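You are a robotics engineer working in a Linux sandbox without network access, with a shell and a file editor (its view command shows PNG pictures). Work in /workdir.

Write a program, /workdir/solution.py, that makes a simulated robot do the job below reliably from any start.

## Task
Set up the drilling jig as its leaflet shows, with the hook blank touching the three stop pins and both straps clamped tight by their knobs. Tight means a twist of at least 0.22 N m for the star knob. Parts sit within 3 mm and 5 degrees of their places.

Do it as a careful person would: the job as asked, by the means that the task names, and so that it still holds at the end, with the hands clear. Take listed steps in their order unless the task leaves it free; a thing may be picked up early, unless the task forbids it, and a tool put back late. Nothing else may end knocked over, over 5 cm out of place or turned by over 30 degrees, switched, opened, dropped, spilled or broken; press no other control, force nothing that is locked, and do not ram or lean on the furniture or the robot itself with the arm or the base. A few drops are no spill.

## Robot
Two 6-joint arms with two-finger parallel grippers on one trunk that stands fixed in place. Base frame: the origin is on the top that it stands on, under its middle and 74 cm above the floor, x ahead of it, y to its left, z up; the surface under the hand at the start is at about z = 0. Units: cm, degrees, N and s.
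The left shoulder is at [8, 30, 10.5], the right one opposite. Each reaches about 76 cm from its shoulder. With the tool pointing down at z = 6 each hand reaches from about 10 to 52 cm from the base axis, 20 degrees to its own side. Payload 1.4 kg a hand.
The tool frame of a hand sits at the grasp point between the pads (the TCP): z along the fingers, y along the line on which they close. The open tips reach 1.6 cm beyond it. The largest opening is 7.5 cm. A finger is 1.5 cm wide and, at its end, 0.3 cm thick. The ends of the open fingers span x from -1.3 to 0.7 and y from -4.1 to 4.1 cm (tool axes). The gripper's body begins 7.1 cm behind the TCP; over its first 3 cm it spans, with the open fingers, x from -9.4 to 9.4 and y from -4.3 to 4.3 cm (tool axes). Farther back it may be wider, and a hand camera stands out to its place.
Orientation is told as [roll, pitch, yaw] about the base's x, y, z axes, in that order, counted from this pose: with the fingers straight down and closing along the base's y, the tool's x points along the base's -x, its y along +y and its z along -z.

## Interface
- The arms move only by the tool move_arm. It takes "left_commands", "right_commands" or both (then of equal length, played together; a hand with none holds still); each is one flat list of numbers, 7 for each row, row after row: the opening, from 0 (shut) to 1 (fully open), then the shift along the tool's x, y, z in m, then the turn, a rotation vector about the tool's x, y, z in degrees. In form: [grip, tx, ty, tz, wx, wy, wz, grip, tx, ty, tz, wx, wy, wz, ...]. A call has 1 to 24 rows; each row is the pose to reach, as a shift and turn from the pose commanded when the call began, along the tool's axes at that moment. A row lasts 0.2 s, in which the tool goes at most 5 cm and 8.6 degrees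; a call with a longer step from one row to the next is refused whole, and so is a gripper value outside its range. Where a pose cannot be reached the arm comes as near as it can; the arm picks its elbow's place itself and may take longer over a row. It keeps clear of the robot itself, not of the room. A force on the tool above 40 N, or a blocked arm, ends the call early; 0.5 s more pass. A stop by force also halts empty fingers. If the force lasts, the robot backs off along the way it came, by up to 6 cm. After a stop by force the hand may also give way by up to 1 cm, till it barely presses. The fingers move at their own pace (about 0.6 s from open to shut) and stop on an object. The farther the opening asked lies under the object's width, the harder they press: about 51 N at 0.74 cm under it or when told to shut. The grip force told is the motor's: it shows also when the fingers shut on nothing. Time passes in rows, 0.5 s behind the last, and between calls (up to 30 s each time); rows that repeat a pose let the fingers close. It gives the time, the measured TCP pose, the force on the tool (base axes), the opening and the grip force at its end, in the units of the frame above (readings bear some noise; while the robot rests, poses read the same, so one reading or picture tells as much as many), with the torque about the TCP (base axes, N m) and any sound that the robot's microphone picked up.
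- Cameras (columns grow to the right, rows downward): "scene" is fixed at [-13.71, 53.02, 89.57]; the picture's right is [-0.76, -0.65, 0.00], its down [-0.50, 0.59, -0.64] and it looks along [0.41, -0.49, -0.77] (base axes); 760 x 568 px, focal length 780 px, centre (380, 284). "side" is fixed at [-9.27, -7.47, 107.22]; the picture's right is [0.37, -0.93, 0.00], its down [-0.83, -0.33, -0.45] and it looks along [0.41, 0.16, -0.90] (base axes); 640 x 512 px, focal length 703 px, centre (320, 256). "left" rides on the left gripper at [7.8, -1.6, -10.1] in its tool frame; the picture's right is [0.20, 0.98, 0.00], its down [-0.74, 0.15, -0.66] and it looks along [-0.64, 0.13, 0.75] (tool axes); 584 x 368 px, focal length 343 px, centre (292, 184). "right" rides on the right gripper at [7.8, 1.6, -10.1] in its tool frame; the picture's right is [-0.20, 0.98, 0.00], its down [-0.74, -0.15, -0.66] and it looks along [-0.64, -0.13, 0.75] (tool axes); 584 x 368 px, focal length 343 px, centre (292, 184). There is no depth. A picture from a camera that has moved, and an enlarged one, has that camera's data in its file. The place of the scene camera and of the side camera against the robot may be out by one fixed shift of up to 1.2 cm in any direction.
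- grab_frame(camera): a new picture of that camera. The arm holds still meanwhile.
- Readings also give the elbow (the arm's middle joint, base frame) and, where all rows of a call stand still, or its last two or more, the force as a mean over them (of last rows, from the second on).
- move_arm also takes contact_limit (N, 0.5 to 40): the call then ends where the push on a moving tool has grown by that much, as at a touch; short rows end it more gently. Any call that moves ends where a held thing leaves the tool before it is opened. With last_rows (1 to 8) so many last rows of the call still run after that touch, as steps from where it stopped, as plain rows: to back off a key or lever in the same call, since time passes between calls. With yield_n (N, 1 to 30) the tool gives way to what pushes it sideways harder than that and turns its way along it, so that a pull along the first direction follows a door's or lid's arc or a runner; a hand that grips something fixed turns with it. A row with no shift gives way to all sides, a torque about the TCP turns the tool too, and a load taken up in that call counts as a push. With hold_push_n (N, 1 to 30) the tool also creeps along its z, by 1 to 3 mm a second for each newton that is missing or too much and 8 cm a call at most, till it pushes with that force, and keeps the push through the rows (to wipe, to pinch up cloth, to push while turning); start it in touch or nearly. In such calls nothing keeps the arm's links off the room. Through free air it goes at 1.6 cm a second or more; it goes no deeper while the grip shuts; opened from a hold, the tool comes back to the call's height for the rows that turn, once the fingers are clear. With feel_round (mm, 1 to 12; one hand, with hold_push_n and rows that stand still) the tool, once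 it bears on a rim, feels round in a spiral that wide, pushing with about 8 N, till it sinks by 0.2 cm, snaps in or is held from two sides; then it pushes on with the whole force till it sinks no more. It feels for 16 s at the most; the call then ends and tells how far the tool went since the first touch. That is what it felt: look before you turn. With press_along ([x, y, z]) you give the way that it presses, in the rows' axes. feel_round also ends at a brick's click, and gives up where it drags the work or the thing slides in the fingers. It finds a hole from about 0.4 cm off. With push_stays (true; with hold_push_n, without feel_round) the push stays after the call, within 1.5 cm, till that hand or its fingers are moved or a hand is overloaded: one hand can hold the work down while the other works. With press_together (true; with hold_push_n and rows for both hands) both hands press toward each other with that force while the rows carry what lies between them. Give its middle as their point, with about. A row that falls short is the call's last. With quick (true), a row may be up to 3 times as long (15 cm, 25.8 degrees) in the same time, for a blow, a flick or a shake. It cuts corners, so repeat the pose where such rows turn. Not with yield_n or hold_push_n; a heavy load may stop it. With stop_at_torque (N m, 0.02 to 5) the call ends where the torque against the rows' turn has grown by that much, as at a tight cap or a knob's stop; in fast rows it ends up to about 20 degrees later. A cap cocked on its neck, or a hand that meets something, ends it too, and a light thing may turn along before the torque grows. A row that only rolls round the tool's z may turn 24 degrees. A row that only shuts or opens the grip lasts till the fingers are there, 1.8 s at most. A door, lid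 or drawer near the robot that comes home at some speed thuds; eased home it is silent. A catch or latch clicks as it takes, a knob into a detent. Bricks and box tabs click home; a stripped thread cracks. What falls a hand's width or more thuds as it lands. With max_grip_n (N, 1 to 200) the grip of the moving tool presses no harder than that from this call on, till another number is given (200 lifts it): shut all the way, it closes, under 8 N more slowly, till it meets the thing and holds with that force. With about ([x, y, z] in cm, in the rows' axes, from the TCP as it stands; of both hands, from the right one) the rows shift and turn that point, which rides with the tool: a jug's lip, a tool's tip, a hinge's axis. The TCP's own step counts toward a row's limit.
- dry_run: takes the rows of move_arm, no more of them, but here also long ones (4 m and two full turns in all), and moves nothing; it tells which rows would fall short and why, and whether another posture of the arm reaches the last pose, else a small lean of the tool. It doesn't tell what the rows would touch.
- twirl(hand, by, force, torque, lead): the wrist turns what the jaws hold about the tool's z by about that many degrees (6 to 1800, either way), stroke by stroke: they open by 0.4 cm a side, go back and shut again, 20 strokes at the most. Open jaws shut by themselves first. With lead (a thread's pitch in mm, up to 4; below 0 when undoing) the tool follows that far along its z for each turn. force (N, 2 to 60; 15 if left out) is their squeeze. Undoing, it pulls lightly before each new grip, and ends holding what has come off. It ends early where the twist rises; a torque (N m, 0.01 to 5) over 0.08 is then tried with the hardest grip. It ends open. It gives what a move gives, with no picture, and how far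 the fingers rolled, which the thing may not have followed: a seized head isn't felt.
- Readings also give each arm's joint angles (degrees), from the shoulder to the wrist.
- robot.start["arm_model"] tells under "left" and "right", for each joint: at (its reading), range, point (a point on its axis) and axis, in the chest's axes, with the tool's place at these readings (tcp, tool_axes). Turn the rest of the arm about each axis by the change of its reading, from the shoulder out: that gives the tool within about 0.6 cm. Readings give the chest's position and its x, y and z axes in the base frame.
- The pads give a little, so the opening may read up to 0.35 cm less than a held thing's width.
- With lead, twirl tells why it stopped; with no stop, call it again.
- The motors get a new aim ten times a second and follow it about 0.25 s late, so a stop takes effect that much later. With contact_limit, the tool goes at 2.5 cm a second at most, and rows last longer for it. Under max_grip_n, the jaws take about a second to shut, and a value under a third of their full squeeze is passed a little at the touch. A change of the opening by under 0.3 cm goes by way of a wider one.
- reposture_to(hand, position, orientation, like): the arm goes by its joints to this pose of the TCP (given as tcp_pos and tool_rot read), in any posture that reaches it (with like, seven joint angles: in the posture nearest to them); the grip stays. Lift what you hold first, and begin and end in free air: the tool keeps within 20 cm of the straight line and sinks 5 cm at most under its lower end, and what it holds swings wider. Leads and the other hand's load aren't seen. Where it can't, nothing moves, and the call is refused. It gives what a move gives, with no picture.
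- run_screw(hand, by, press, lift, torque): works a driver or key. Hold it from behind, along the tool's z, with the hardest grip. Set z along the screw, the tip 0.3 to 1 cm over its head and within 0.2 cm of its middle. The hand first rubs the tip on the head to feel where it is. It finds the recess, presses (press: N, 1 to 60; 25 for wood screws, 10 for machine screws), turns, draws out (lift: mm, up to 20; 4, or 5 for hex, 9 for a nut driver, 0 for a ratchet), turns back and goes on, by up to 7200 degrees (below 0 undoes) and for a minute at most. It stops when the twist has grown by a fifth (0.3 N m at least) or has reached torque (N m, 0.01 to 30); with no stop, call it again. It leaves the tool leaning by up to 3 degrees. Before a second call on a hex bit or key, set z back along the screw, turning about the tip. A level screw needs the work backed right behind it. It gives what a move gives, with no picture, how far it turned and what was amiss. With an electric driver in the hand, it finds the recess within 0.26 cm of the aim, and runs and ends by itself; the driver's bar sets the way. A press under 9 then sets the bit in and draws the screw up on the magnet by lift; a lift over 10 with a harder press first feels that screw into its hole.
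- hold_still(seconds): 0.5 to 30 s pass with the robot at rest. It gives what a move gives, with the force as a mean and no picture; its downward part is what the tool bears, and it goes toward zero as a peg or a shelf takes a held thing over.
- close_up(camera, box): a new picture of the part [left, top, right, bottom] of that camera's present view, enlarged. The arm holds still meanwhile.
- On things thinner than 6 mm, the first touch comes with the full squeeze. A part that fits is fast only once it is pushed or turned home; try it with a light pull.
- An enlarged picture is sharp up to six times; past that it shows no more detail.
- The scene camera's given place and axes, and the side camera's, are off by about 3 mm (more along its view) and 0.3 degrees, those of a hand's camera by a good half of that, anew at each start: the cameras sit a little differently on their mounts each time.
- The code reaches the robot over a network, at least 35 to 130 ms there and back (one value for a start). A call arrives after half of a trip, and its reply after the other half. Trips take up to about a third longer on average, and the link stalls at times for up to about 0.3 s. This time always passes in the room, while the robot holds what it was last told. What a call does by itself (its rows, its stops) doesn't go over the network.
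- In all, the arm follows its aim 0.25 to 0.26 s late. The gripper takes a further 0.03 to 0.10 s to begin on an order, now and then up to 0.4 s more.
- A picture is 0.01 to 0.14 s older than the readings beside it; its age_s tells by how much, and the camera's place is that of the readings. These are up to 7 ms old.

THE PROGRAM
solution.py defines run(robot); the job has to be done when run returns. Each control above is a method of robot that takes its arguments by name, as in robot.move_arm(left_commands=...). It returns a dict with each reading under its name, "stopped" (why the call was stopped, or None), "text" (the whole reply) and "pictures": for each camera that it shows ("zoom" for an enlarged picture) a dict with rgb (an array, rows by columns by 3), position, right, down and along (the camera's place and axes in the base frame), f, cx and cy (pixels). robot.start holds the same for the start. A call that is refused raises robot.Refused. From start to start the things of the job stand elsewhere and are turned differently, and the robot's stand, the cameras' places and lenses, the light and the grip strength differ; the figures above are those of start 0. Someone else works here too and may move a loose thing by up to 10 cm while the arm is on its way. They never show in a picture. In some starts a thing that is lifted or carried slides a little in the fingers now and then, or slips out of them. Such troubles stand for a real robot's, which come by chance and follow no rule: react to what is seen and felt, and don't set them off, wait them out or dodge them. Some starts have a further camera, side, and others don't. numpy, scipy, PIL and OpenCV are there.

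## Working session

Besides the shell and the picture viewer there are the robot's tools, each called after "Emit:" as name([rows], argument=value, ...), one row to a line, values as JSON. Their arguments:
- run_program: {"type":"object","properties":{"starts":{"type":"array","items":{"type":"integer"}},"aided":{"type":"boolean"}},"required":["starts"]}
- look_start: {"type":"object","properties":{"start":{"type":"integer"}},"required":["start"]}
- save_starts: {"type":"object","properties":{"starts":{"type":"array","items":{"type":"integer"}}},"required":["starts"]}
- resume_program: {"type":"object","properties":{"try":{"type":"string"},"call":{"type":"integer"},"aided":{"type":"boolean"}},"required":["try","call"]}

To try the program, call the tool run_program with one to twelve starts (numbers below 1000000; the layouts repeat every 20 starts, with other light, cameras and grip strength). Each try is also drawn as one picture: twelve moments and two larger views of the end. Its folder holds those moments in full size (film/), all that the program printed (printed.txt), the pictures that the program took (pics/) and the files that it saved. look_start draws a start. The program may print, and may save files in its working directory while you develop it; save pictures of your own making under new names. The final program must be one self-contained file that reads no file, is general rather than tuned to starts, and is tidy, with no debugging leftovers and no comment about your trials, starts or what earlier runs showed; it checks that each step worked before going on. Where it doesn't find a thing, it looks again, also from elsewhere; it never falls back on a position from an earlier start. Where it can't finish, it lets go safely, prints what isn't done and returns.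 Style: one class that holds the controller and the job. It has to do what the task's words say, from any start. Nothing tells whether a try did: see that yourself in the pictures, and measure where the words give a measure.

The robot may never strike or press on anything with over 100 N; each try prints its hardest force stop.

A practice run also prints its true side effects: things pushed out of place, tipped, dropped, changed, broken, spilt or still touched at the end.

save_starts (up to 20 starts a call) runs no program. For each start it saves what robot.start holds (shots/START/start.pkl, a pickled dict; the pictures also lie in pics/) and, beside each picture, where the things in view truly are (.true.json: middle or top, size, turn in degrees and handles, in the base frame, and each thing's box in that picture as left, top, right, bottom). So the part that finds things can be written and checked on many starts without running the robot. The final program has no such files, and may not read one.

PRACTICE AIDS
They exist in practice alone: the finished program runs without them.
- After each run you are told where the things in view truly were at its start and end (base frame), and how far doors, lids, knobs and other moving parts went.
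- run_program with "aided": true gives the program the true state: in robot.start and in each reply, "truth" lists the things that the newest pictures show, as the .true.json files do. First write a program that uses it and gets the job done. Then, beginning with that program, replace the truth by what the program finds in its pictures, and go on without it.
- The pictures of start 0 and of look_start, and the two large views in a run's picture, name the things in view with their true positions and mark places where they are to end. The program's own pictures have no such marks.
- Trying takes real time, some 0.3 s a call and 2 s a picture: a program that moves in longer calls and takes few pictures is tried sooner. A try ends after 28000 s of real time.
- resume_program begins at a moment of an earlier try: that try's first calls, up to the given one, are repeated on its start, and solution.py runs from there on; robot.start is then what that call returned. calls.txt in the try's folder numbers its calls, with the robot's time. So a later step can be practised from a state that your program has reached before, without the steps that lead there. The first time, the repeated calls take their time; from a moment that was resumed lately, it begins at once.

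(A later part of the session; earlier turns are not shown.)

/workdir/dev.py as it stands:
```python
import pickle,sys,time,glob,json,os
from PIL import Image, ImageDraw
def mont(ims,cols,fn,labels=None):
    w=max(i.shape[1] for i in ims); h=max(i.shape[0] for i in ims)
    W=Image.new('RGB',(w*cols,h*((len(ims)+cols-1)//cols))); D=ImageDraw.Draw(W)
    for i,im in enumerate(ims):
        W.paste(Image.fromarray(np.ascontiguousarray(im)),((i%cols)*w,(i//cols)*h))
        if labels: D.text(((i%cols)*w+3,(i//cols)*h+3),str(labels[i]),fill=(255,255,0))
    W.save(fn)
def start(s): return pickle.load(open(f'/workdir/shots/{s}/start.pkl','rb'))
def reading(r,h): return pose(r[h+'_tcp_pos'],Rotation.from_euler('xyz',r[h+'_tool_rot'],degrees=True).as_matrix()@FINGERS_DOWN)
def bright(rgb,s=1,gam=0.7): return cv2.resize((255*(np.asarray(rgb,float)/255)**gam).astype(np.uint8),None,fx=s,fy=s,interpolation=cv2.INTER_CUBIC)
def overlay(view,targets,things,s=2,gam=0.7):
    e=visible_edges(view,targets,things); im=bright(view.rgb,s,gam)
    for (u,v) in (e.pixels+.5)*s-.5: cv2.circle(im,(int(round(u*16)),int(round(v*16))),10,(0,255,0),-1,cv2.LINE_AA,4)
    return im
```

```bash
cd /workdir && cut -c1-190 runs/009_start0/trace.txt; cut -c1-190 runs/009_start1/trace.txt | head -150
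```

```text
3|3|0s    look l sure 0.89/454 c0 d [-0.02 -0.14 0.19 -0.68 -0.26 0.63] 1.2s
4|4|0s    look r sure 0.85/638 c2 d [-0.04 0.13 0.15 1.36 2.02 -1.29] 1.7s
4|4|0s == blank
7|5|12s    look l sure 0.77/637 c3 d [-0.08 0.23 -0.02 -0.61 -0.32 0.07] blank 0.86/145 [0.01 -0.04 -0.02 0.05 0.12 0.07] 0.1s
9|6|14s    look l sure 0.81/518 c2 d [-0.01 -0.04 0.03 0.10 -0.07 -0.04] blank 0.75/159 [-0.01 -0.01 -0.02 -0.01 0.08 -0.06] 0.1s
13|7|18s    look l sure 0.81/433 c2 d [0.05 -0.12 -0.04 -0.06 -0.07 -0.17] 0.1s
13|7|18s    held 0.69 d [-0.11 -0.02 -0.10 -0.41 -2.04 0.49] w 5.44 ([34.3, 30.6, 3.0], -87.0, 0, [2.1, 4.0]) [34.28 30.28 2.14]
15|8|24s    look l sure 0.77/333 c5 d [-0.03 -0.08 -0.33 0.69 -0.15 -0.08] 0.1s
15|8|24s    held 0.89 d [0.18 0.05 0.15 0.07 2.02 -0.73] w 5.44 ([29.7, 4.2, 4.8], -89.0, 3, [3.4, 6.2]) [29.70 4.17 3.78]
15|8|24s brought blank left 0 w 5.44 [-0.11 0.02 2.05]
17|8|27s      lowered [0.13 0.02 0.04 0.03 -0.10 -0.14] F [ 2.6 -3.6  0.4]
20|9|30s    look l sure 0.80/631 c4 d [-0.04 0.01 -0.09 0.18 -0.06 -0.09] blank 0.85/154 [0.00 -0.30 -0.02 -0.77 0.35 0.06] 0.1s
20|9|30s RESULT blank 0 [0.09 -0.21 -0.00 -0.74 0.25 -0.08] 0.85 ([29.9, 4.3, 3.8], -90.0, 0, [2.8, 4.7])
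20|9|30s == template
23|10|37s    look l sure 0.82/334 c3 d [0.02 -0.15 0.09 -0.17 -0.10 -0.14] template 0.93/257 [0.04 -0.04 0.00 0.15 -0.04 -0.09] 0.1s
25|11|39s    look l sure 0.90/303 c2 d [0.03 0.06 0.00 0.09 -0.08 0.07] template 0.90/284 [0.01 -0.04 -0.01 0.04 0.05 -0.09] 0.1s
29|12|42s    look l sure 0.77/44 c1 d [0.02 0.06 -0.02 0.08 -0.03 0.06] 0.1s
29|12|42s    held 0.84 d [-0.08 0.01 -0.03 0.06 -0.22 -0.17] w 5.72 ([44.5, 30.5, 3.9], -90.0, 0, [3.6, 4.3]) [44.49 30.44 3.63]
32|13|49s    look l sure 0.78/354 c2 d [0.04 0.07 -0.03 -0.05 0.11 0.16] 0.1s
32|13|49s    held 0.81 d [-0.00 0.00 0.00 -0.08 -0.02 0.03] w 5.72 ([28.2, 3.8, 7.7], -90.0, 0, [7.3, 8.1]) [28.19 3.84 7.41]
32|13|49s brought template left 0 w 5.72 [-0.18 0.01 1.45]
36|13|54s      lowered [-0.17 -0.13 0.27 -0.10 -0.47 -0.21] F [-1.5  0.7  2.5]
3|3|0s    look l sure 0.88/555 c3 d [-0.01 0.04 0.05 -2.04 1.66 -3.67] 1.4s
4|4|0s    look r sure 0.86/261 c3 d [-0.01 0.17 0.11 1.11 3.04 -3.80] 0.8s
4|4|0s == blank
7|5|11s    look l sure 0.87/466 c5 d [-0.13 -0.57 -0.01 -0.58 0.84 -0.13] blank 0.91/149 [-0.01 0.07 -0.02 0.06 -0.07 0.07] 0.1s
9|6|12s    look l sure 0.83/403 c2 d [0.01 -0.04 0.01 0.01 0.12 0.02] blank 0.83/158 [0.00 0.01 -0.02 0.17 -0.03 -0.05] 0.1s
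13|7|16s    look l sure 0.84/295 c2 d [0.00 0.10 -0.08 -0.03 0.07 0.21] 0.1s
13|7|16s    held 0.79 d [0.01 0.01 0.01 -0.01 0.10 0.25] w 5.42 ([34.3, 40.4, 3.0], -87.0, 1, [1.9, 4.0]) [34.27 40.51 1.96]
16|8|27s    look l sure 0.74/372 c4 d [0.12 0.32 -0.18 0.82 0.23 -0.11] 0.1s
16|8|27s    held 0.81 d [0.00 -0.01 0.00 0.15 0.02 -0.06] w 5.43 ([29.9, 14.4, 4.9], 90.0, 1, [3.9, 6.0]) [29.90 14.26 3.99]
16|8|27s brought blank left 0 w 5.43 [-0.16 0.00 2.08]
18|8|30s      lowered [0.24 0.08 0.06 0.08 -0.50 0.15] F [ 0.  -0.9  1.7]
21|9|32s    look l sure 0.80/605 c7 d [-0.01 0.03 -0.08 0.16 0.05 0.04] blank 0.84/150 [-0.10 -0.40 -0.11 -0.91 0.57 0.10] 0.1s
21|9|32s RESULT blank 0 [0.18 -0.25 -0.01 -0.85 0.17 0.36] 0.84 ([29.9, 14.2, 3.8], 90.0, 0, [2.8, 4.7])
21|9|32s == template
24|10|40s    look l sure 0.84/336 c4 d [-0.10 -0.34 0.03 -0.38 0.19 -0.17] template 0.93/253 [0.05 -0.01 0.01 0.15 -0.01 -0.11] 0.1s
26|11|41s    look l sure 0.92/301 c0 d [-0.02 0.03 0.01 0.03 -0.02 0.02] template 0.92/282 [0.03 -0.04 -0.01 0.06 0.06 -0.08] 0.1s
29|12|44s    look l sure 0.81/48 c1 d [0.01 0.03 -0.02 0.11 -0.04 -0.02] 0.1s
29|12|44s    held 0.86 d [0.03 -0.00 -0.00 0.23 -0.11 0.01] w 5.68 ([44.6, 40.5, 3.7], -90.0, 0, [3.4, 4.1]) [44.66 40.46 3.46]
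32|13|50s    look l sure 0.78/361 c2 d [-0.02 0.08 0.00 0.03 0.09 0.20] 0.1s
32|13|50s    held 0.86 d [0.00 0.00 0.00 0.15 -0.01 -0.05] w 5.68 ([28.2, 14.2, 7.7], -90.0, 0, [7.4, 8.1]) [28.20 14.21 7.44]
32|13|50s brought template left 0 w 5.68 [-0.10 -0.00 1.66]
35|13|54s      lowered [0.09 -0.01 0.09 0.17 -0.02 -0.02] F [1.3 0.2 3.3]
38|14|57s    look l sure 0.84/730 c1 d [-0.01 0.01 -0.01 0.09 0.12 0.08] template 0.93/267 [-0.01 0.03 -0.02 0.12 0.28 0.12] 0.1s
38|14|57s RESULT template 0 [0.08 0.04 0.10 0.18 0.36 0.20] 0.93 ([28.3, 14.0, 5.0], -90.0, 0, [4.7, 5.3])
38|14|57s == block
42|15|71s    look r sure 0.91/343 c6 d [-0.26 -0.33 0.04 -0.22 0.70 -0.12] block 0.92/308 [0.14 -0.01 -0.01 0.05 -0.24 -0.09] 0.4s
44|16|74s    look r sure 0.90/343 c1 d [-0.02 -0.03 -0.03 -0.09 0.18 -0.04] block 0.90/318 [-0.04 -0.01 -0.00 0.11 -0.14 0.15] 0.1s
48|17|77s    look r sure 0.86/26 c1 d [-0.05 0.11 -0.08 0.06 0.14 0.14] 0.1s
48|17|77s    held 0.89 d [-0.03 -0.01 -0.11 -0.06 -0.21 0.09] w 5.07 ([49.9, -18.5, 3.2], -58.0, 0, [1.9, 4.5]) [50.05 -18.48 2.00]
51|18|87s    look r sure 0.66/283 c10 d [-0.54 -0.84 -0.50 -0.88 0.61 0.21] 0.3s
51|18|87s    held 0.84 d [0.00 -0.01 0.00 -0.12 0.02 0.00] w 5.07 ([13.5, 7.6, 1.9], 0.0, 1, [0.6, 3.3]) [13.36 7.51 0.83]
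54|18|91s      lowered [-0.03 0.11 0.23 0.53 -0.06 0.11] F [-0.9  3.4  0.8]
57|19|93s    look r sure 0.75/722 c7 d [-0.06 -0.12 -0.05 -0.33 0.10 0.05] block 0.85/320 [-0.03 -0.02 -0.03 -0.11 0.45 -0.29] 0.1s
62|20|112s    look l sure 0.78/888 c14 d [-0.06 0.18 0.08 0.34 -0.04 0.00] block 0.87/320 [-0.06 0.24 -0.05 -0.20 -0.10 -0.28] 0.1s
64|21|114s    look l sure 0.84/567 c12 d [-0.05 0.10 0.01 0.47 0.11 -0.24] block 0.91/336 [0.02 -0.01 -0.03 -0.32 -0.12 -0.04] 0.1s
67|22|117s    look l sure 0.72/339 c6 d [0.02 0.04 -0.11 0.16 0.04 -0.14] 0.1s
67|22|117s    held 0.87 d [-0.04 0.02 0.01 -0.24 -0.28 -0.03] w 5.04 ([14.1, 7.8, 1.9], 0.0, 0, [0.7, 3.2]) [13.90 7.97 0.74]
70|23|125s    look l sure 0.93/218 c2 d [0.11 0.02 -0.05 -0.06 -0.15 0.00] 0.1s
70|23|125s    held 0.66 d [-0.05 -0.01 0.25 0.16 -0.96 -0.27] w 5.04 ([40.9, 20.9, 5.9], 90.0, 3, [4.4, 7.3]) [41.01 20.89 4.55]
70|23|125s brought block left 0 w 5.04 [-0.09 0.01 2.69]
71|23|127s      peck aim [0.00 0.00 0.73] at [0.13 -0.14 0.74 -0.15 -0.16 0.06] F [ 6.2 -1.1  1.8]
72|23|130s      peck aim [-0.08 0.08 0.74] at [-0.10 -0.07 0.45 -0.28 0.25 -0.03] F [ 0.   0.6 -3.7]
73|23|131s      lowered [-0.09 -0.10 0.04 -0.15 0.10 0.06] F [ 3.5 -0.1 -1.1]
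76|24|133s    look l sure 0.80/504 c2 d [0.08 0.05 -0.02 0.01 -0.16 0.18] block 0.74/320 [0.07 0.06 -0.02 0.42 0.33 0.28] 0.1s
76|24|133s RESULT block 2 [-0.03 0.04 0.03 0.16 0.52 0.44] 0.74 ([40.5, 20.8, 4.1], 90.0, 0, [2.8, 5.3])
76|24|133s == strap
78|25|138s    look l sure 0.81/483 c6 d [0.13 0.24 -0.21 0.33 0.13 0.05] strap 0.88/166 [-0.00 0.01 0.02 0.20 -0.25 -0.13] 0.1s
80|26|140s    look l sure 0.80/491 c3 d [0.01 0.04 -0.07 0.12 0.16 -0.03] strap 0.87/177 [0.01 0.03 0.02 0.03 -0.47 -0.01] 0.1s
86|27|146s    look l sure 0.80/316 c1 d [0.03 0.05 0.04 0.03 0.05 -0.03] 0.1s
86|27|146s    held 0.83 d [0.03 -0.01 -0.03 -0.29 0.27 -0.02] w 2.13 ([31.8, -9.4, 4.2], 0.0, 0, [3.7, 4.7]) [31.79 -9.46 3.72]
89|28|153s    look l sure 0.85/374 c1 d [-0.07 -0.07 0.01 -0.07 0.10 -0.12] 0.1s
89|28|153s    held 0.84 d [-0.00 0.01 -0.00 -0.29 0.00 -0.06] w 2.13 ([34.7, 20.7, 9.2], 90.0, 1, [8.6, 9.7]) [34.69 20.66 8.67]
89|28|153s brought strap left 7 w 2.13 [-0.04 -0.00 1.98]
90|28|155s      peck aim [0.00 0.00 2.20] at [0.04 0.02 2.21 -0.00 -0.22 0.01] F [3.7 0.  3.5]
91|28|157s      peck aim [-0.06 -0.04 2.21] at [-0.07 -0.07 1.76 -0.29 -0.25 0.07] F [ 1.2 -0.9 -0.8]
96|28|163s      lowered [-0.12 -0.15 0.12 -0.25 -0.56 -0.02] F [-0.7 -0.6  2.9]
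99|29|165s    look l sure 0.80/659 c2 d [0.00 0.02 0.00 -0.03 0.07 -0.05] strap 0.86/157 [-0.03 0.13 -0.05 1.21 1.12 0.42] 0.1s
99|29|165s RESULT strap 2 [-0.15 -0.00 0.11 0.97 0.55 0.40] 0.86 ([34.8, 20.8, 5.8], 90.0, 0, [5.3, 6.3])
99|29|165s == knob
102|30|175s    look r sure 0.72/333 c4 d [0.05 -0.05 0.18 0.00 -0.26 -0.24] knob 0.51/97 [0.00 -0.02 -0.01 -0.04 0.46 0.19] 0.1s
104|31|177s    look r sure 0.65/291 c3 d [0.12 -0.00 0.01 -0.03 -0.08 -0.01] knob 0.54/113 [-0.04 0.01 0.01 -0.10 0.38 -0.87] 0.1s
108|32|181s    look r sure 0.80/220 c2 d [0.04 0.10 -0.04 0.09 0.04 0.08] 0.1s
108|32|181s    held 0.60 d [0.04 -0.02 -0.01 0.16 1.33 -0.06] w 3.69 ([28.4, -21.5, 5.8], -90.0, 1, [4.5, 7.0]) [28.38 -21.51 4.51]
110|33|187s    look r sure 0.62/367 c9 d [0.12 -0.08 -0.05 -0.49 -0.22 -0.16] 0.1s
110|33|187s    held 0.50 d [0.00 -0.00 0.00 0.11 0.00 0.12] w 3.69 ([16.3, 7.8, 2.6], -29.0, 2, [1.3, 3.9]) [16.24 7.81 1.41]
114|33|191s      lowered [0.24 -0.09 0.12 0.13 -0.13 0.04] F [-0.2  5.1  5.9]
117|34|194s    look r sure 0.61/566 c9 d [-0.10 -0.01 -0.18 -0.43 -0.26 -0.01] knob 0.53/99 [-0.14 -0.09 0.00 0.03 -0.05 0.60] 0.1s
122|35|211s    look l sure 0.65/650 c10 d [0.02 0.08 0.06 0.16 0.15 -0.09] knob 0.51/97 [-0.05 0.20 -0.02 0.20 0.18 0.37] 0.1s
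124|36|213s    look l sure 0.57/339 c6 d [0.03 0.03 0.01 0.07 0.22 0.05] knob 0.54/112 [-0.05 -0.01 0.00 0.06 0.06 0.42] 0.1s
127|37|216s    look l sure 0.63/512 c6 d [-0.06 0.02 -0.03 0.16 0.15 -0.18] 0.1s
127|37|216s    held 0.54 d [0.02 -0.00 -0.01 0.06 0.46 -0.00] w 3.68 ([16.1, 7.8, 3.9], -29.0, 0, [2.6, 5.1]) [15.95 7.97 2.78]
130|38|225s    look l sure 0.70/777 c3 d [-0.03 0.07 0.10 -0.03 -0.11 -0.09] 0.1s
130|38|225s    held 0.51 d [0.00 -0.00 0.00 -0.05 0.00 0.05] w 3.68 ([34.9, 21.0, 10.2], 120.0, 2, [8.9, 11.5]) [34.93 20.97 9.01]
130|38|225s brought knob left 0 w 3.68 [-0.06 -0.01 1.90]
131|38|227s      peck aim [0.00 0.00 0.40] at [-0.04 -0.16 0.13 -0.45 -0.17 0.12] F [0.  0.  1.1]
132|38|228s      lowered [-0.04 -0.17 0.03 -0.33 -0.05 0.43] F [1.4 1.5 2.7]
132|38|228s strokes 90 -140
135|39|237s    look l sure 0.67/1154 c7 d [-0.01 -0.01 0.02 0.08 0.11 -0.07] knob 0.54/103 [0.00 0.01 -0.31 0.58 -0.86 0.52] 0.2s
135|39|237s turn 0 None w 3.7 F [ 2.8 -3.   4. ] T [0.09 0.16 0.11] at [0.07 0.04 -0.00 0.05 -0.36 0.29] lag [0.10 0.08 0.81 -0.53 0.02 0.42]
138|40|242s    look l sure 0.65/913 c15 d [0.08 0.09 0.04 -0.17 0.00 0.00] knob 0.53/117 [0.06 0.06 0.30 -0.73 1.01 -0.74] 0.1s
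138|40|242s   back [0.13 0.07 -0.07 -0.22 0.05 0.10] [34.93 20.71 7.12] -140 ([34.9, 20.8, 8.3], -110.0, 0, [7.0, 9.5])
141|41|250s    look l sure 0.66/1146 c8 d [0.01 -0.06 0.00 -0.04 0.10 -0.00] knob 0.49/106 [0.01 0.04 -0.25 1.23 -0.02 1.45] 0.2s
141|41|250s turn 1 None w 3.65 F [ 1.2 -2.3  1.7] T [-0.17 -0.24  0.11] at [-0.07 -0.01 -0.21 0.17 -0.06 0.60] lag [0.22 -0.21 0.62 -0.41 0.05 0.93]
144|42|256s    look l sure 0.65/912 c6 d [0.06 0.07 0.02 -0.09 0.01 -0.06] knob 0.54/114 [-0.01 -0.00 0.16 -0.17 0.37 -0.48] 0.1s
144|42|256s   back [-0.01 0.08 -0.11 -0.15 -0.10 -0.28] [34.92 20.75 7.03] -9 ([34.9, 20.8, 8.2], 22.0, 0, [6.9, 9.4])
146|42|264s turn 2 None w 3.63 F [ 2.9 -3.3  1. ] T [-0.05 -0.05  0.07] at [-0.07 -0.03 -0.23 -0.18 0.26 0.41] lag [0.02 -0.42 0.40 -0.13 0.49 0.49]
149|43|269s    look l sure 0.66/912 c9 d [0.07 0.13 0.03 -0.19 -0.03 0.07] knob 0.57/111 [-0.00 -0.01 -0.10 0.25 0.66 0.06] 0.1s
149|43|269s   back [0.00 0.07 -0.00 -0.02 0.10 -0.15] [34.92 20.74 6.92] 122 ([34.9, 20.8, 8.1], 152.0, 0, [6.8, 9.3])
151|43|277s turn 3 None w 3.71 F [ 2.5 -2.8  0.7] T [-0.17 -0.06  0.09] at [-0.06 -0.02 -0.12 0.00 0.32 0.72] lag [-0.03 -0.52 0.73 -0.50 0.36 0.89]
154|44|282s    look l sure 0.65/912 c5 d [0.06 0.11 0.04 -0.10 -0.03 0.14] knob 0.52/112 [0.03 0.02 -0.09 0.12 0.18 -1.39] 0.2s
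154|44|282s   back [-0.06 -0.00 -0.04 -0.13 0.06 0.10] [34.95 20.76 6.83] -108 ([34.9, 20.8, 8.0], -78.0, 0, [6.8, 9.3])
156|44|291s turn 4 None w 3.62 F [ 2.  -1.8  1.3] T [0.12 0.23 0.1 ] at [-0.02 0.05 -0.15 -0.03 0.01 0.51] lag [-0.10 -0.22 0.34 -0.10 0.26 0.64]
159|45|296s    look l sure 0.66/909 c6 d [0.06 0.07 0.00 -0.09 0.04 -0.07] knob 0.56/113 [-0.00 0.02 -0.06 -0.18 -0.76 1.29] 0.1s
159|45|296s   back [0.07 0.07 -0.01 -0.03 0.13 0.23] [34.95 20.77 6.78] 23 ([34.9, 20.8, 7.9], 53.0, 0, [6.7, 9.2])
161|45|304s turn 5 None w 3.69 F [ 1.6 -3.   3.4] T [-0.12 -0.07  0.06] at [-0.06 -0.07 -0.12 -0.09 0.23 0.52] lag [0.13 -0.44 0.62 -0.36 0.41 0.72]
164|46|309s    look l sure 0.66/912 c4 d [0.02 0.05 0.02 -0.17 0.02 0.05] knob 0.53/112 [-0.02 -0.02 -0.08 0.33 -0.50 -0.05] 0.1s
164|46|309s   back [-0.00 -0.04 0.03 0.11 0.15 0.00] [34.93 20.75 6.69] 154 ([34.9, 20.8, 7.9], -176.0, 0, [6.6, 9.1])
166|46|317s turn 6 None w 3.69 F [ 3.7 -3.8  2. ] T [0.09 0.26 0.1 ] at [0.01 0.06 -0.09 -0.01 -0.20 0.20] lag [-0.02 -0.07 0.25 -0.01 0.18 0.33]
169|47|322s    look l sure 0.66/914 c3 d [0.03 0.08 0.02 -0.12 -0.03 0.10] knob 0.53/113 [0.02 -0.01 -0.08 -0.19 -0.20 0.04] 0.1s
169|47|322s   back [-0.04 0.05 -0.02 -0.10 0.01 -0.04] [34.95 20.74 6.61] -76 ([34.9, 20.8, 7.8], -46.0, 0, [6.5, 9.0])
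171|47|330s turn 7 None w 3.6 F [-0.3 -1.1  0.9] T [-0.15 -0.26  0.08] at [-0.10 -0.01 -0.17 -0.14 0.50 0.55] lag [-0.07 -0.47 0.59 -0.52 0.58 0.67]
174|48|335s    look l sure 0.65/913 c2 d [0.01 -0.01 0.00 -0.08 0.02 -0.16] knob 0.52/112 [0.00 0.00 -0.05 -0.12 -0.01 0.52] 0.1s
174|48|335s   back [-0.03 0.05 -0.05 -0.04 0.13 -0.38] [34.95 20.74 6.56] 55 ([34.9, 20.8, 7.7], 85.0, 0, [6.4, 8.9])
176|48|344s turn 8 None w 3.7 F [-0.2 -1.3  1.6] T [-0.21 -0.23  0.08] at [-0.04 0.02 -0.15 -0.02 0.37 0.73] lag [0.09 -0.56 0.68 -0.47 0.40 0.79]
179|49|348s    look l sure 0.66/907 c7 d [0.07 0.14 0.02 -0.10 0.05 0.12] knob 0.55/112 [-0.02 0.01 -0.11 -0.14 0.28 0.18] 0.1s
179|49|348s   back [0.11 0.19 -0.07 0.10 0.05 0.49] [34.93 20.75 6.45] -174 ([34.9, 20.8, 7.6], -144.0, 0, [6.4, 8.9])
181|50|355s    look l sure 0.72/807 c10 d [0.05 0.03 0.06 0.19 -0.25 0.13] knob 0.55/98 [-0.04 0.05 -0.11 -0.95 0.19 9.38] 0.1s
181|50|355s turn 9 stopped in row 16 (left hand): the torque grew by the amount asked; the commanded pose is now the measured one w 3.61 F [-1.5  1.9 -0.4] T [-0.29  0.15 -0.06] at [0.00 -0.
183|50|356s curve 3 rolled 0.3 T [ 0.23 -0.35  0.25] lag [-0.38 0.10 -0.59 1.06 0.32 2.72] w 3.58 
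184|50|357s curve 6 rolled 2.2 T [ 0.01 -0.45  0.4 ] lag [-0.36 -0.63 0.20 0.86 0.35 3.83] w 3.58 
185|50|358s curve 9 rolled 5.1 T [ 0.18 -0.3   0.57] lag [-0.44 -0.72 0.65 0.78 0.43 3.93] w 3.58 
187|51|360s    look l sure 0.69/888 c9 d [0.04 -0.02 -0.01 0.06 -0.19 0.41] 0.1s
187|51|360s curve 12 rolled 7.2 T [ 0.36 -0.51  0.56] lag [-0.54 -0.77 0.71 0.73 0.51 4.30] w 3.58 ([34.9, 20.8, 7.6], 89.0, 0, [6.3, 8.8])
188|51|361s curve 15 rolled 10.6 T [ 0.36 -0.01  0.63] lag [-0.55 -0.80 0.72 0.76 0.52 4.41] w 3.58 
189|51|362s curve 18 rolled 13.5 T [ 0.24 -0.01  0.58] lag [-0.47 -0.75 0.79 0.74 0.54 4.50] w 3.58 
190|51|363s curve 21 rolled 16.4 T [0.26 0.1  0.7 ] lag [-0.50 -0.71 0.77 0.83 0.59 4.50] w 3.58 
192|52|364s    look l sure 0.66/937 c11 d [0.00 -0.01 -0.04 0.08 -0.05 0.51] 0.1s
192|52|364s curve 24 rolled 18.1 T [0.15 0.4  0.74] lag [-0.57 -0.84 0.91 0.77 0.64 5.30] w 3.58 ([34.9, 20.8, 7.6], 78.0, 0, [6.3, 8.8])
193|52|365s curve 27 rolled 21.4 T [ 0.15 -0.47  0.69] lag [-0.56 -0.94 0.92 0.75 0.64 5.70] w 3.58 
194|52|366s curve 30 rolled 23.9 T [ 0.05 -0.63  0.7 ] lag [-0.60 -0.90 0.87 0.87 0.67 5.95] w 3.58 
195|52|367s curve 33 rolled 26.7 T [ 0.16 -0.18  0.85] lag [-0.70 -0.83 0.85 0.96 0.87 6.07] w 3.58 
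197|53|368s    look l sure 0.67/1038 c10 d [0.03 -0.03 -0.00 -0.12 -0.08 0.54] 0.2s
197|53|368s curve 36 rolled 28.9 T [ 0.09 -0.56  0.88] lag [-0.79 -0.94 0.99 0.82 1.02 6.34] w 3.58 ([34.9, 20.8, 7.6], 68.0, 0, [6.3, 8.8])
198|53|370s curve 39 rolled 32.4 T [0.15 0.03 0.87] lag [-0.80 -0.83 0.90 1.02 1.17 6.45] w 3.58 
199|53|371s curve 42 rolled 34.6 T [-0.18 -0.03  0.95] lag [-0.79 -0.95 1.02 1.03 1.13 7.11] w 3.58 
200|53|372s curve 45 rolled 37.5 T [-0.1  -0.17  0.98] lag [-0.79 -0.84 0.91 1.14 1.21 7.14] w 3.58 
202|54|374s    look l sure 0.67/1142 c11 d [0.00 -0.01 0.00 -0.07 0.07 0.56] 0.1s
202|54|374s curve 48 rolled 39.9 T [0.   0.41 1.12] lag [-0.81 -0.90 0.99 1.09 1.29 7.27] w 3.58 ([34.9, 20.8, 7.6], 57.0, 0, [6.3, 8.8])
203|54|375s curve 51 rolled 42.5 T [-0.23 -0.61  1.12] lag [-0.91 -0.94 1.01 1.22 1.42 8.21] w 3.57 
204|54|376s curve 54 rolled 45.9 T [0.11 0.32 1.19] lag [-0.94 -0.74 0.84 1.35 1.63 7.68] w 3.57 
205|54|377s curve 57 rolled 47.9 T [-0.09 -0.43  1.26] lag [-1.07 -0.86 0.98 1.25 1.80 8.52] w 3.57 
207|55|378s    look l sure 0.64/1248 c20 d [0.01 -0.02 0.02 -0.06 0.16 0.71] 0.2s
207|55|378s curve 60 rolled 50.0 T [-0.13  0.24  1.37] lag [-0.97 -0.95 1.08 1.24 1.73 8.88] w 3.57 ([34.9, 20.8, 7.6], 48.0, 0, [6.3, 8.8])
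```

View /workdir/runs/009_start1/film.png

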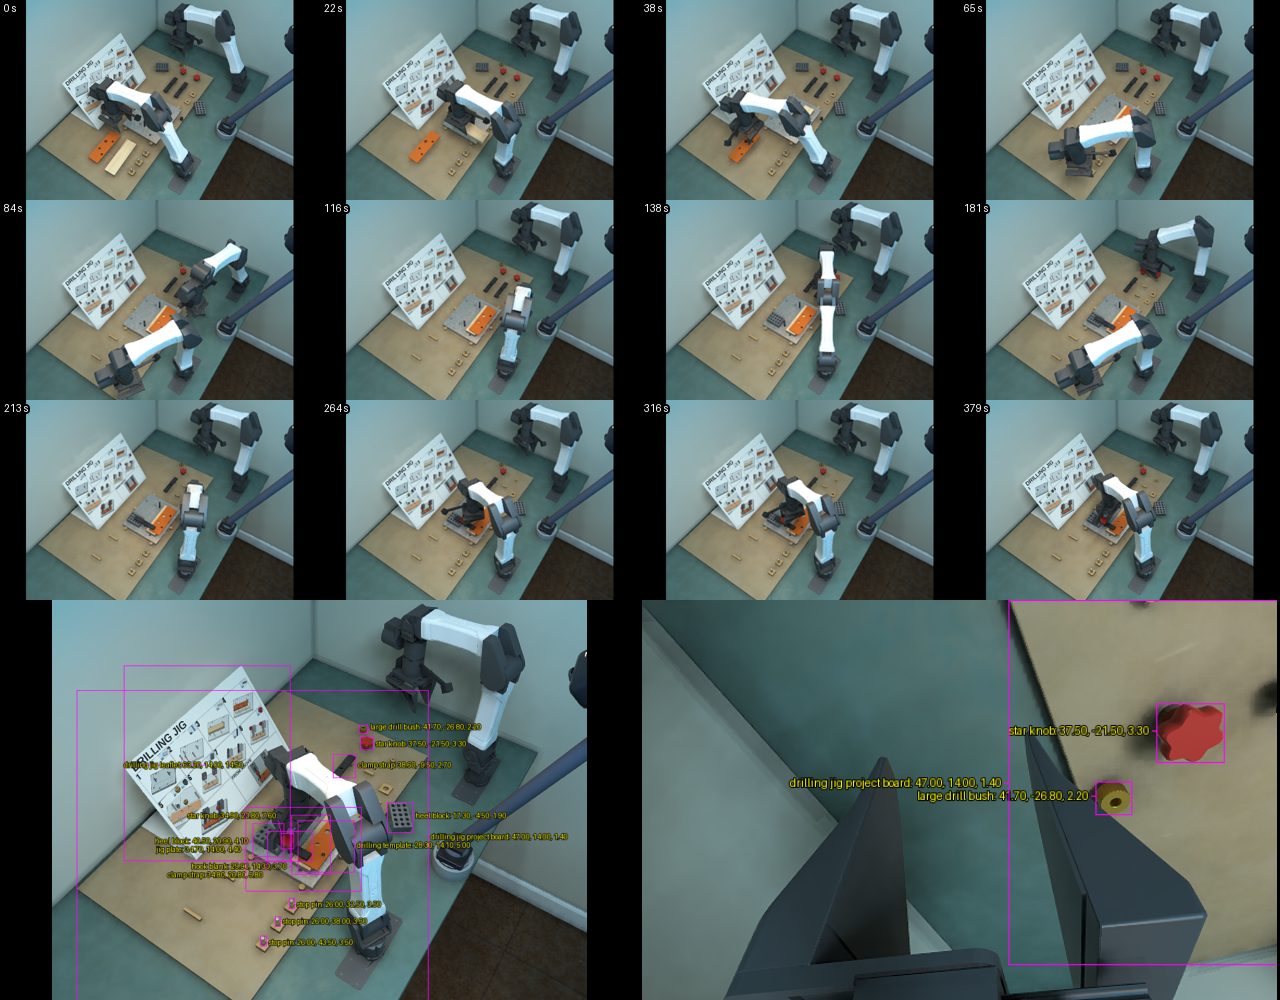

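```bash
cd /workdir && cut -c1-200 runs/009_start6/trace.txt; cat runs/009_start0/printed.txt | cut -c1-200; cat ov.py; cat lay.py
```

```text
3|3|0s    look l sure 0.84/311 c2 d [-0.04 -0.04 0.09 0.27 1.13 -2.56] 0.8s
4|4|0s    look r sure 0.88/510 c5 d [-0.09 0.07 0.05 0.95 -4.72 -3.02] 1.4s
4|4|0s == blank
7|5|11s    look l sure 0.86/464 c1 d [-0.04 -0.09 -0.11 -0.10 0.05 0.19] blank 0.92/147 [-0.01 -0.01 -0.02 0.04 0.12 0.45] 0.1s
9|6|12s    look l sure 0.83/335 c2 d [0.05 0.06 0.00 0.01 -0.05 0.10] blank 0.85/161 [0.01 -0.01 -0.01 -0.05 0.00 -0.06] 0.1s
13|7|16s    look l sure 0.80/294 c1 d [0.01 -0.04 -0.04 -0.10 -0.05 -0.08] 0.1s
13|7|16s    held 0.77 d [0.01 0.01 0.01 -0.06 0.05 -0.43] w 5.46 ([28.6, 33.6, 3.1], -68.0, 1, [2.0, 4.1]) [28.64 33.53 2.06]
16|8|23s    look l sure 0.80/361 c4 d [0.69 0.25 -0.20 0.86 -0.31 0.08] 0.1s
16|8|23s    held 0.88 d [-0.09 -0.04 0.33 -0.01 -0.00 -0.35] w 5.43 ([25.2, -0.7, 4.6], -90.0, 0, [3.6, 5.6]) [25.20 -0.91 3.76]
16|8|23s brought blank left 0 w 5.43 [-0.20 -0.03 2.36]
20|8|28s      lowered [0.24 -0.04 0.10 -0.05 -0.02 0.13] F [ 2.1 -4.1  4.6]
23|9|31s    look l sure 0.83/603 c10 d [-0.14 -0.00 -0.07 0.28 0.03 -0.16] blank 0.84/176 [-0.23 0.07 0.03 -0.36 5.03 -0.65] 0.1s
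23|9|31s RESULT blank 0 [0.01 0.07 0.18 -0.30 5.01 -0.42] 0.84 ([24.9, -0.9, 3.8], -90.0, 0, [2.8, 4.7])
23|9|31s == template
26|10|38s    look l sure 0.84/333 c1 d [-0.00 -0.09 0.03 -0.11 -0.02 -0.15] template 0.94/257 [0.02 -0.01 0.01 0.09 -0.02 0.01] 0.1s
28|11|40s    look l sure 0.91/299 c2 d [0.04 0.06 -0.01 0.05 -0.06 0.10] template 0.92/280 [0.01 -0.04 -0.01 0.12 -0.01 -0.11] 0.1s
31|12|42s    look l sure 0.75/57 c1 d [0.03 0.01 0.00 0.09 -0.09 -0.04] 0.1s
31|12|42s    held 0.87 d [0.05 -0.00 0.02 0.16 -0.13 -0.01] w 5.7 ([39.6, 25.5, 3.7], -90.0, 0, [3.4, 4.1]) [39.63 25.52 3.48]
34|13|49s    look l sure 0.81/400 c1 d [-0.04 0.05 0.01 0.13 0.03 0.11] 0.1s
34|13|49s    held 0.85 d [-0.00 0.01 0.00 0.18 -0.02 -0.02] w 5.7 ([23.1, -0.9, 7.8], -90.0, 0, [7.4, 8.1]) [23.07 -0.90 7.50]
34|13|49s brought template left 0 w 5.7 [-0.13 0.00 1.74]
36|13|52s      lowered [0.11 -0.06 0.08 -0.16 -0.07 0.06] F [ 2.4 -3.1  2.3]
39|14|55s    look l sure 0.85/746 c4 d [-0.16 -0.06 -0.05 0.07 0.14 -0.08] template 0.92/264 [-0.13 -0.03 -0.03 0.20 0.34 -0.09] 0.1s
39|14|55s RESULT template 0 [-0.03 -0.06 0.07 0.04 0.27 -0.03] 0.92 ([23.2, -1.1, 5.0], -90.0, 0, [4.7, 5.3])
39|14|55s == block
43|15|69s    look r sure 0.36/457 c1 d [-0.15 0.03 -0.20 -0.10 0.00 -0.12] block 0.13/321 [-0.15 -0.02 -0.00 -0.01 0.01 -0.02] 0.4s
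45|16|71s    look r UNSURE 0.28/410 c2 d [0.00 0.00 0.00 0.00 0.00 0.00] block 0.00/330 [0.00 0.00 0.00 0.00 0.00 0.00] 0.4s
15|8|24s brought blank left 0 w 5.44 [-0.11 0.02 2.05]
20|9|30s RESULT blank 0 [0.09 -0.21 -0.00 -0.74 0.25 -0.08] 0.85 ([29.9, 4.3, 3.8], -90.0, 0, [2.8, 4.7])
32|13|49s brought template left 0 w 5.72 [-0.18 0.01 1.45]
Traceback (most recent call last):
  File "solution.py", line 1325, in run
    if k in('blank','template'): j.put_down(arm,leg.end)
                                 ~~~~~~~~~~^^^^^^^^^^^^^
  File "solution.py", line 1191, in put_down
    raise Trouble(f"something is in the way of the {arm.held.kind}")
<run_path>.Trouble: something is in the way of the template
import glob
exec(''.join(open(f).read() for f in sorted(glob.glob('/workdir/src/*.py'))+['/workdir/dev.py']))
SH=part_shapes(); SH['board']=board_shape(); SH['plate']=plate_shape(); FG={s:finger_shape(s) for s in(-1,1)}
def picfile(run,n): return sorted((f for f in glob.glob(f'/workdir/runs/{run}/pics/*.png') if not os.path.basename(f).startswith('000_')),key=lambda f:int(os.path.basename(f).split('_')[0]))[n-1]
def load(run,e):
    rgb=np.array(Image.open(picfile(run,e['pic'])).convert('RGB')); F=e['frame']
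    v=view_of(dict(rgb=rgb,f=e['f'],cx=e['centre'][0]+.5,cy=e['centre'][1]+.5,position=F[:3,3],right=F[:3,0],down=F[:3,1],along=F[:3,2]))
    if e['hand']: v.tool=e['tool']; v.blinds=[(Record(solids=palm_shape(1).solids[:1]),e['tool'],.1)]+[(FG[s],e['tool']@pose(Y*s*e['width']/2),.1) for s in(-1,1)]
    T=[Record(kind=k,shape=SH[k],frame=e['tool']@hold if held and e['hand'] else f) for k,f,held,hold in e['things']]
    return v,T
if __name__=='__main__':
    run=sys.argv[1]; L=pickle.load(open(f'/workdir/runs/{run}/log.pkl','rb')); ims=[]; lab=[]; raw='raw' in sys.argv
    N=[int(a) for a in sys.argv[2:] if a.isdigit()]; sc=1.5 if len(N)<=4 else 1
    for n in N:
        E=[e for e in L if e['pic']==n]
        if E and not raw: v,T=load(run,E[-1]); ims.append(overlay(v,T,T,sc))
        else: ims.append(bright(np.array(Image.open(picfile(run,n)).convert('RGB')),sc))
        lab.append(n)
    mont(ims,2 if len(N)<=4 else 3,'/workdir/tmp/a.png',lab)
import json,pickle,glob,numpy as np
def truth(s):
    out={}
    for f in sorted(glob.glob(f'/workdir/shots/{s}/pics/*.true.json')):
        for t in json.load(open(f))['things']:
            out[(t['name'],tuple(t['centre']))]=t
    return list(out.values())
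if __name__=='__main__':
  for s in range(20):
    T=truth(s); st=pickle.load(open(f'/workdir/shots/{s}/start.pkl','rb'))
    g=lambda n:[(*t['centre'],t['yaw'],t['tilt']) for t in T if t['name']==n]
    print(s,'plate',[x[:2] for x in g('jig plate')],'blank',g('hook blank'),'sb',[x[:3] for x in g('small drill bush')],'lb',[x[:3] for x in g('large drill bush')],'blk',g('heel block'),'cams',list(st['pictures']),np.round(st['pictures']['scene']['position']),round(st['pictures']['scene']['f']), st['left_tcp_pos'],st['right_tcp_pos'])
```

```bash
cd /workdir && cat dev.py && python3 ov.py 009_start0 7 8 9 13
```

```text
import pickle,sys,time,glob,json,os
from PIL import Image, ImageDraw
def mont(ims,cols,fn,labels=None):
    w=max(i.shape[1] for i in ims); h=max(i.shape[0] for i in ims)
    W=Image.new('RGB',(w*cols,h*((len(ims)+cols-1)//cols))); D=ImageDraw.Draw(W)
    for i,im in enumerate(ims):
        W.paste(Image.fromarray(np.ascontiguousarray(im)),((i%cols)*w,(i//cols)*h))
        if labels: D.text(((i%cols)*w+3,(i//cols)*h+3),str(labels[i]),fill=(255,255,0))
    W.save(fn)
def start(s): return pickle.load(open(f'/workdir/shots/{s}/start.pkl','rb'))
def reading(r,h): return pose(r[h+'_tcp_pos'],Rotation.from_euler('xyz',r[h+'_tool_rot'],degrees=True).as_matrix()@FINGERS_DOWN)
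def bright(rgb,s=1,gam=0.7): return cv2.resize((255*(np.asarray(rgb,float)/255)**gam).astype(np.uint8),None,fx=s,fy=s,interpolation=cv2.INTER_CUBIC)
def overlay(view,targets,things,s=2,gam=0.7):
    e=visible_edges(view,targets,things); im=bright(view.rgb,s,gam)
    for (u,v) in (e.pixels+.5)*s-.5: cv2.circle(im,(int(round(u*16)),int(round(v*16))),10,(0,255,0),-1,cv2.LINE_AA,4)
    return im
```

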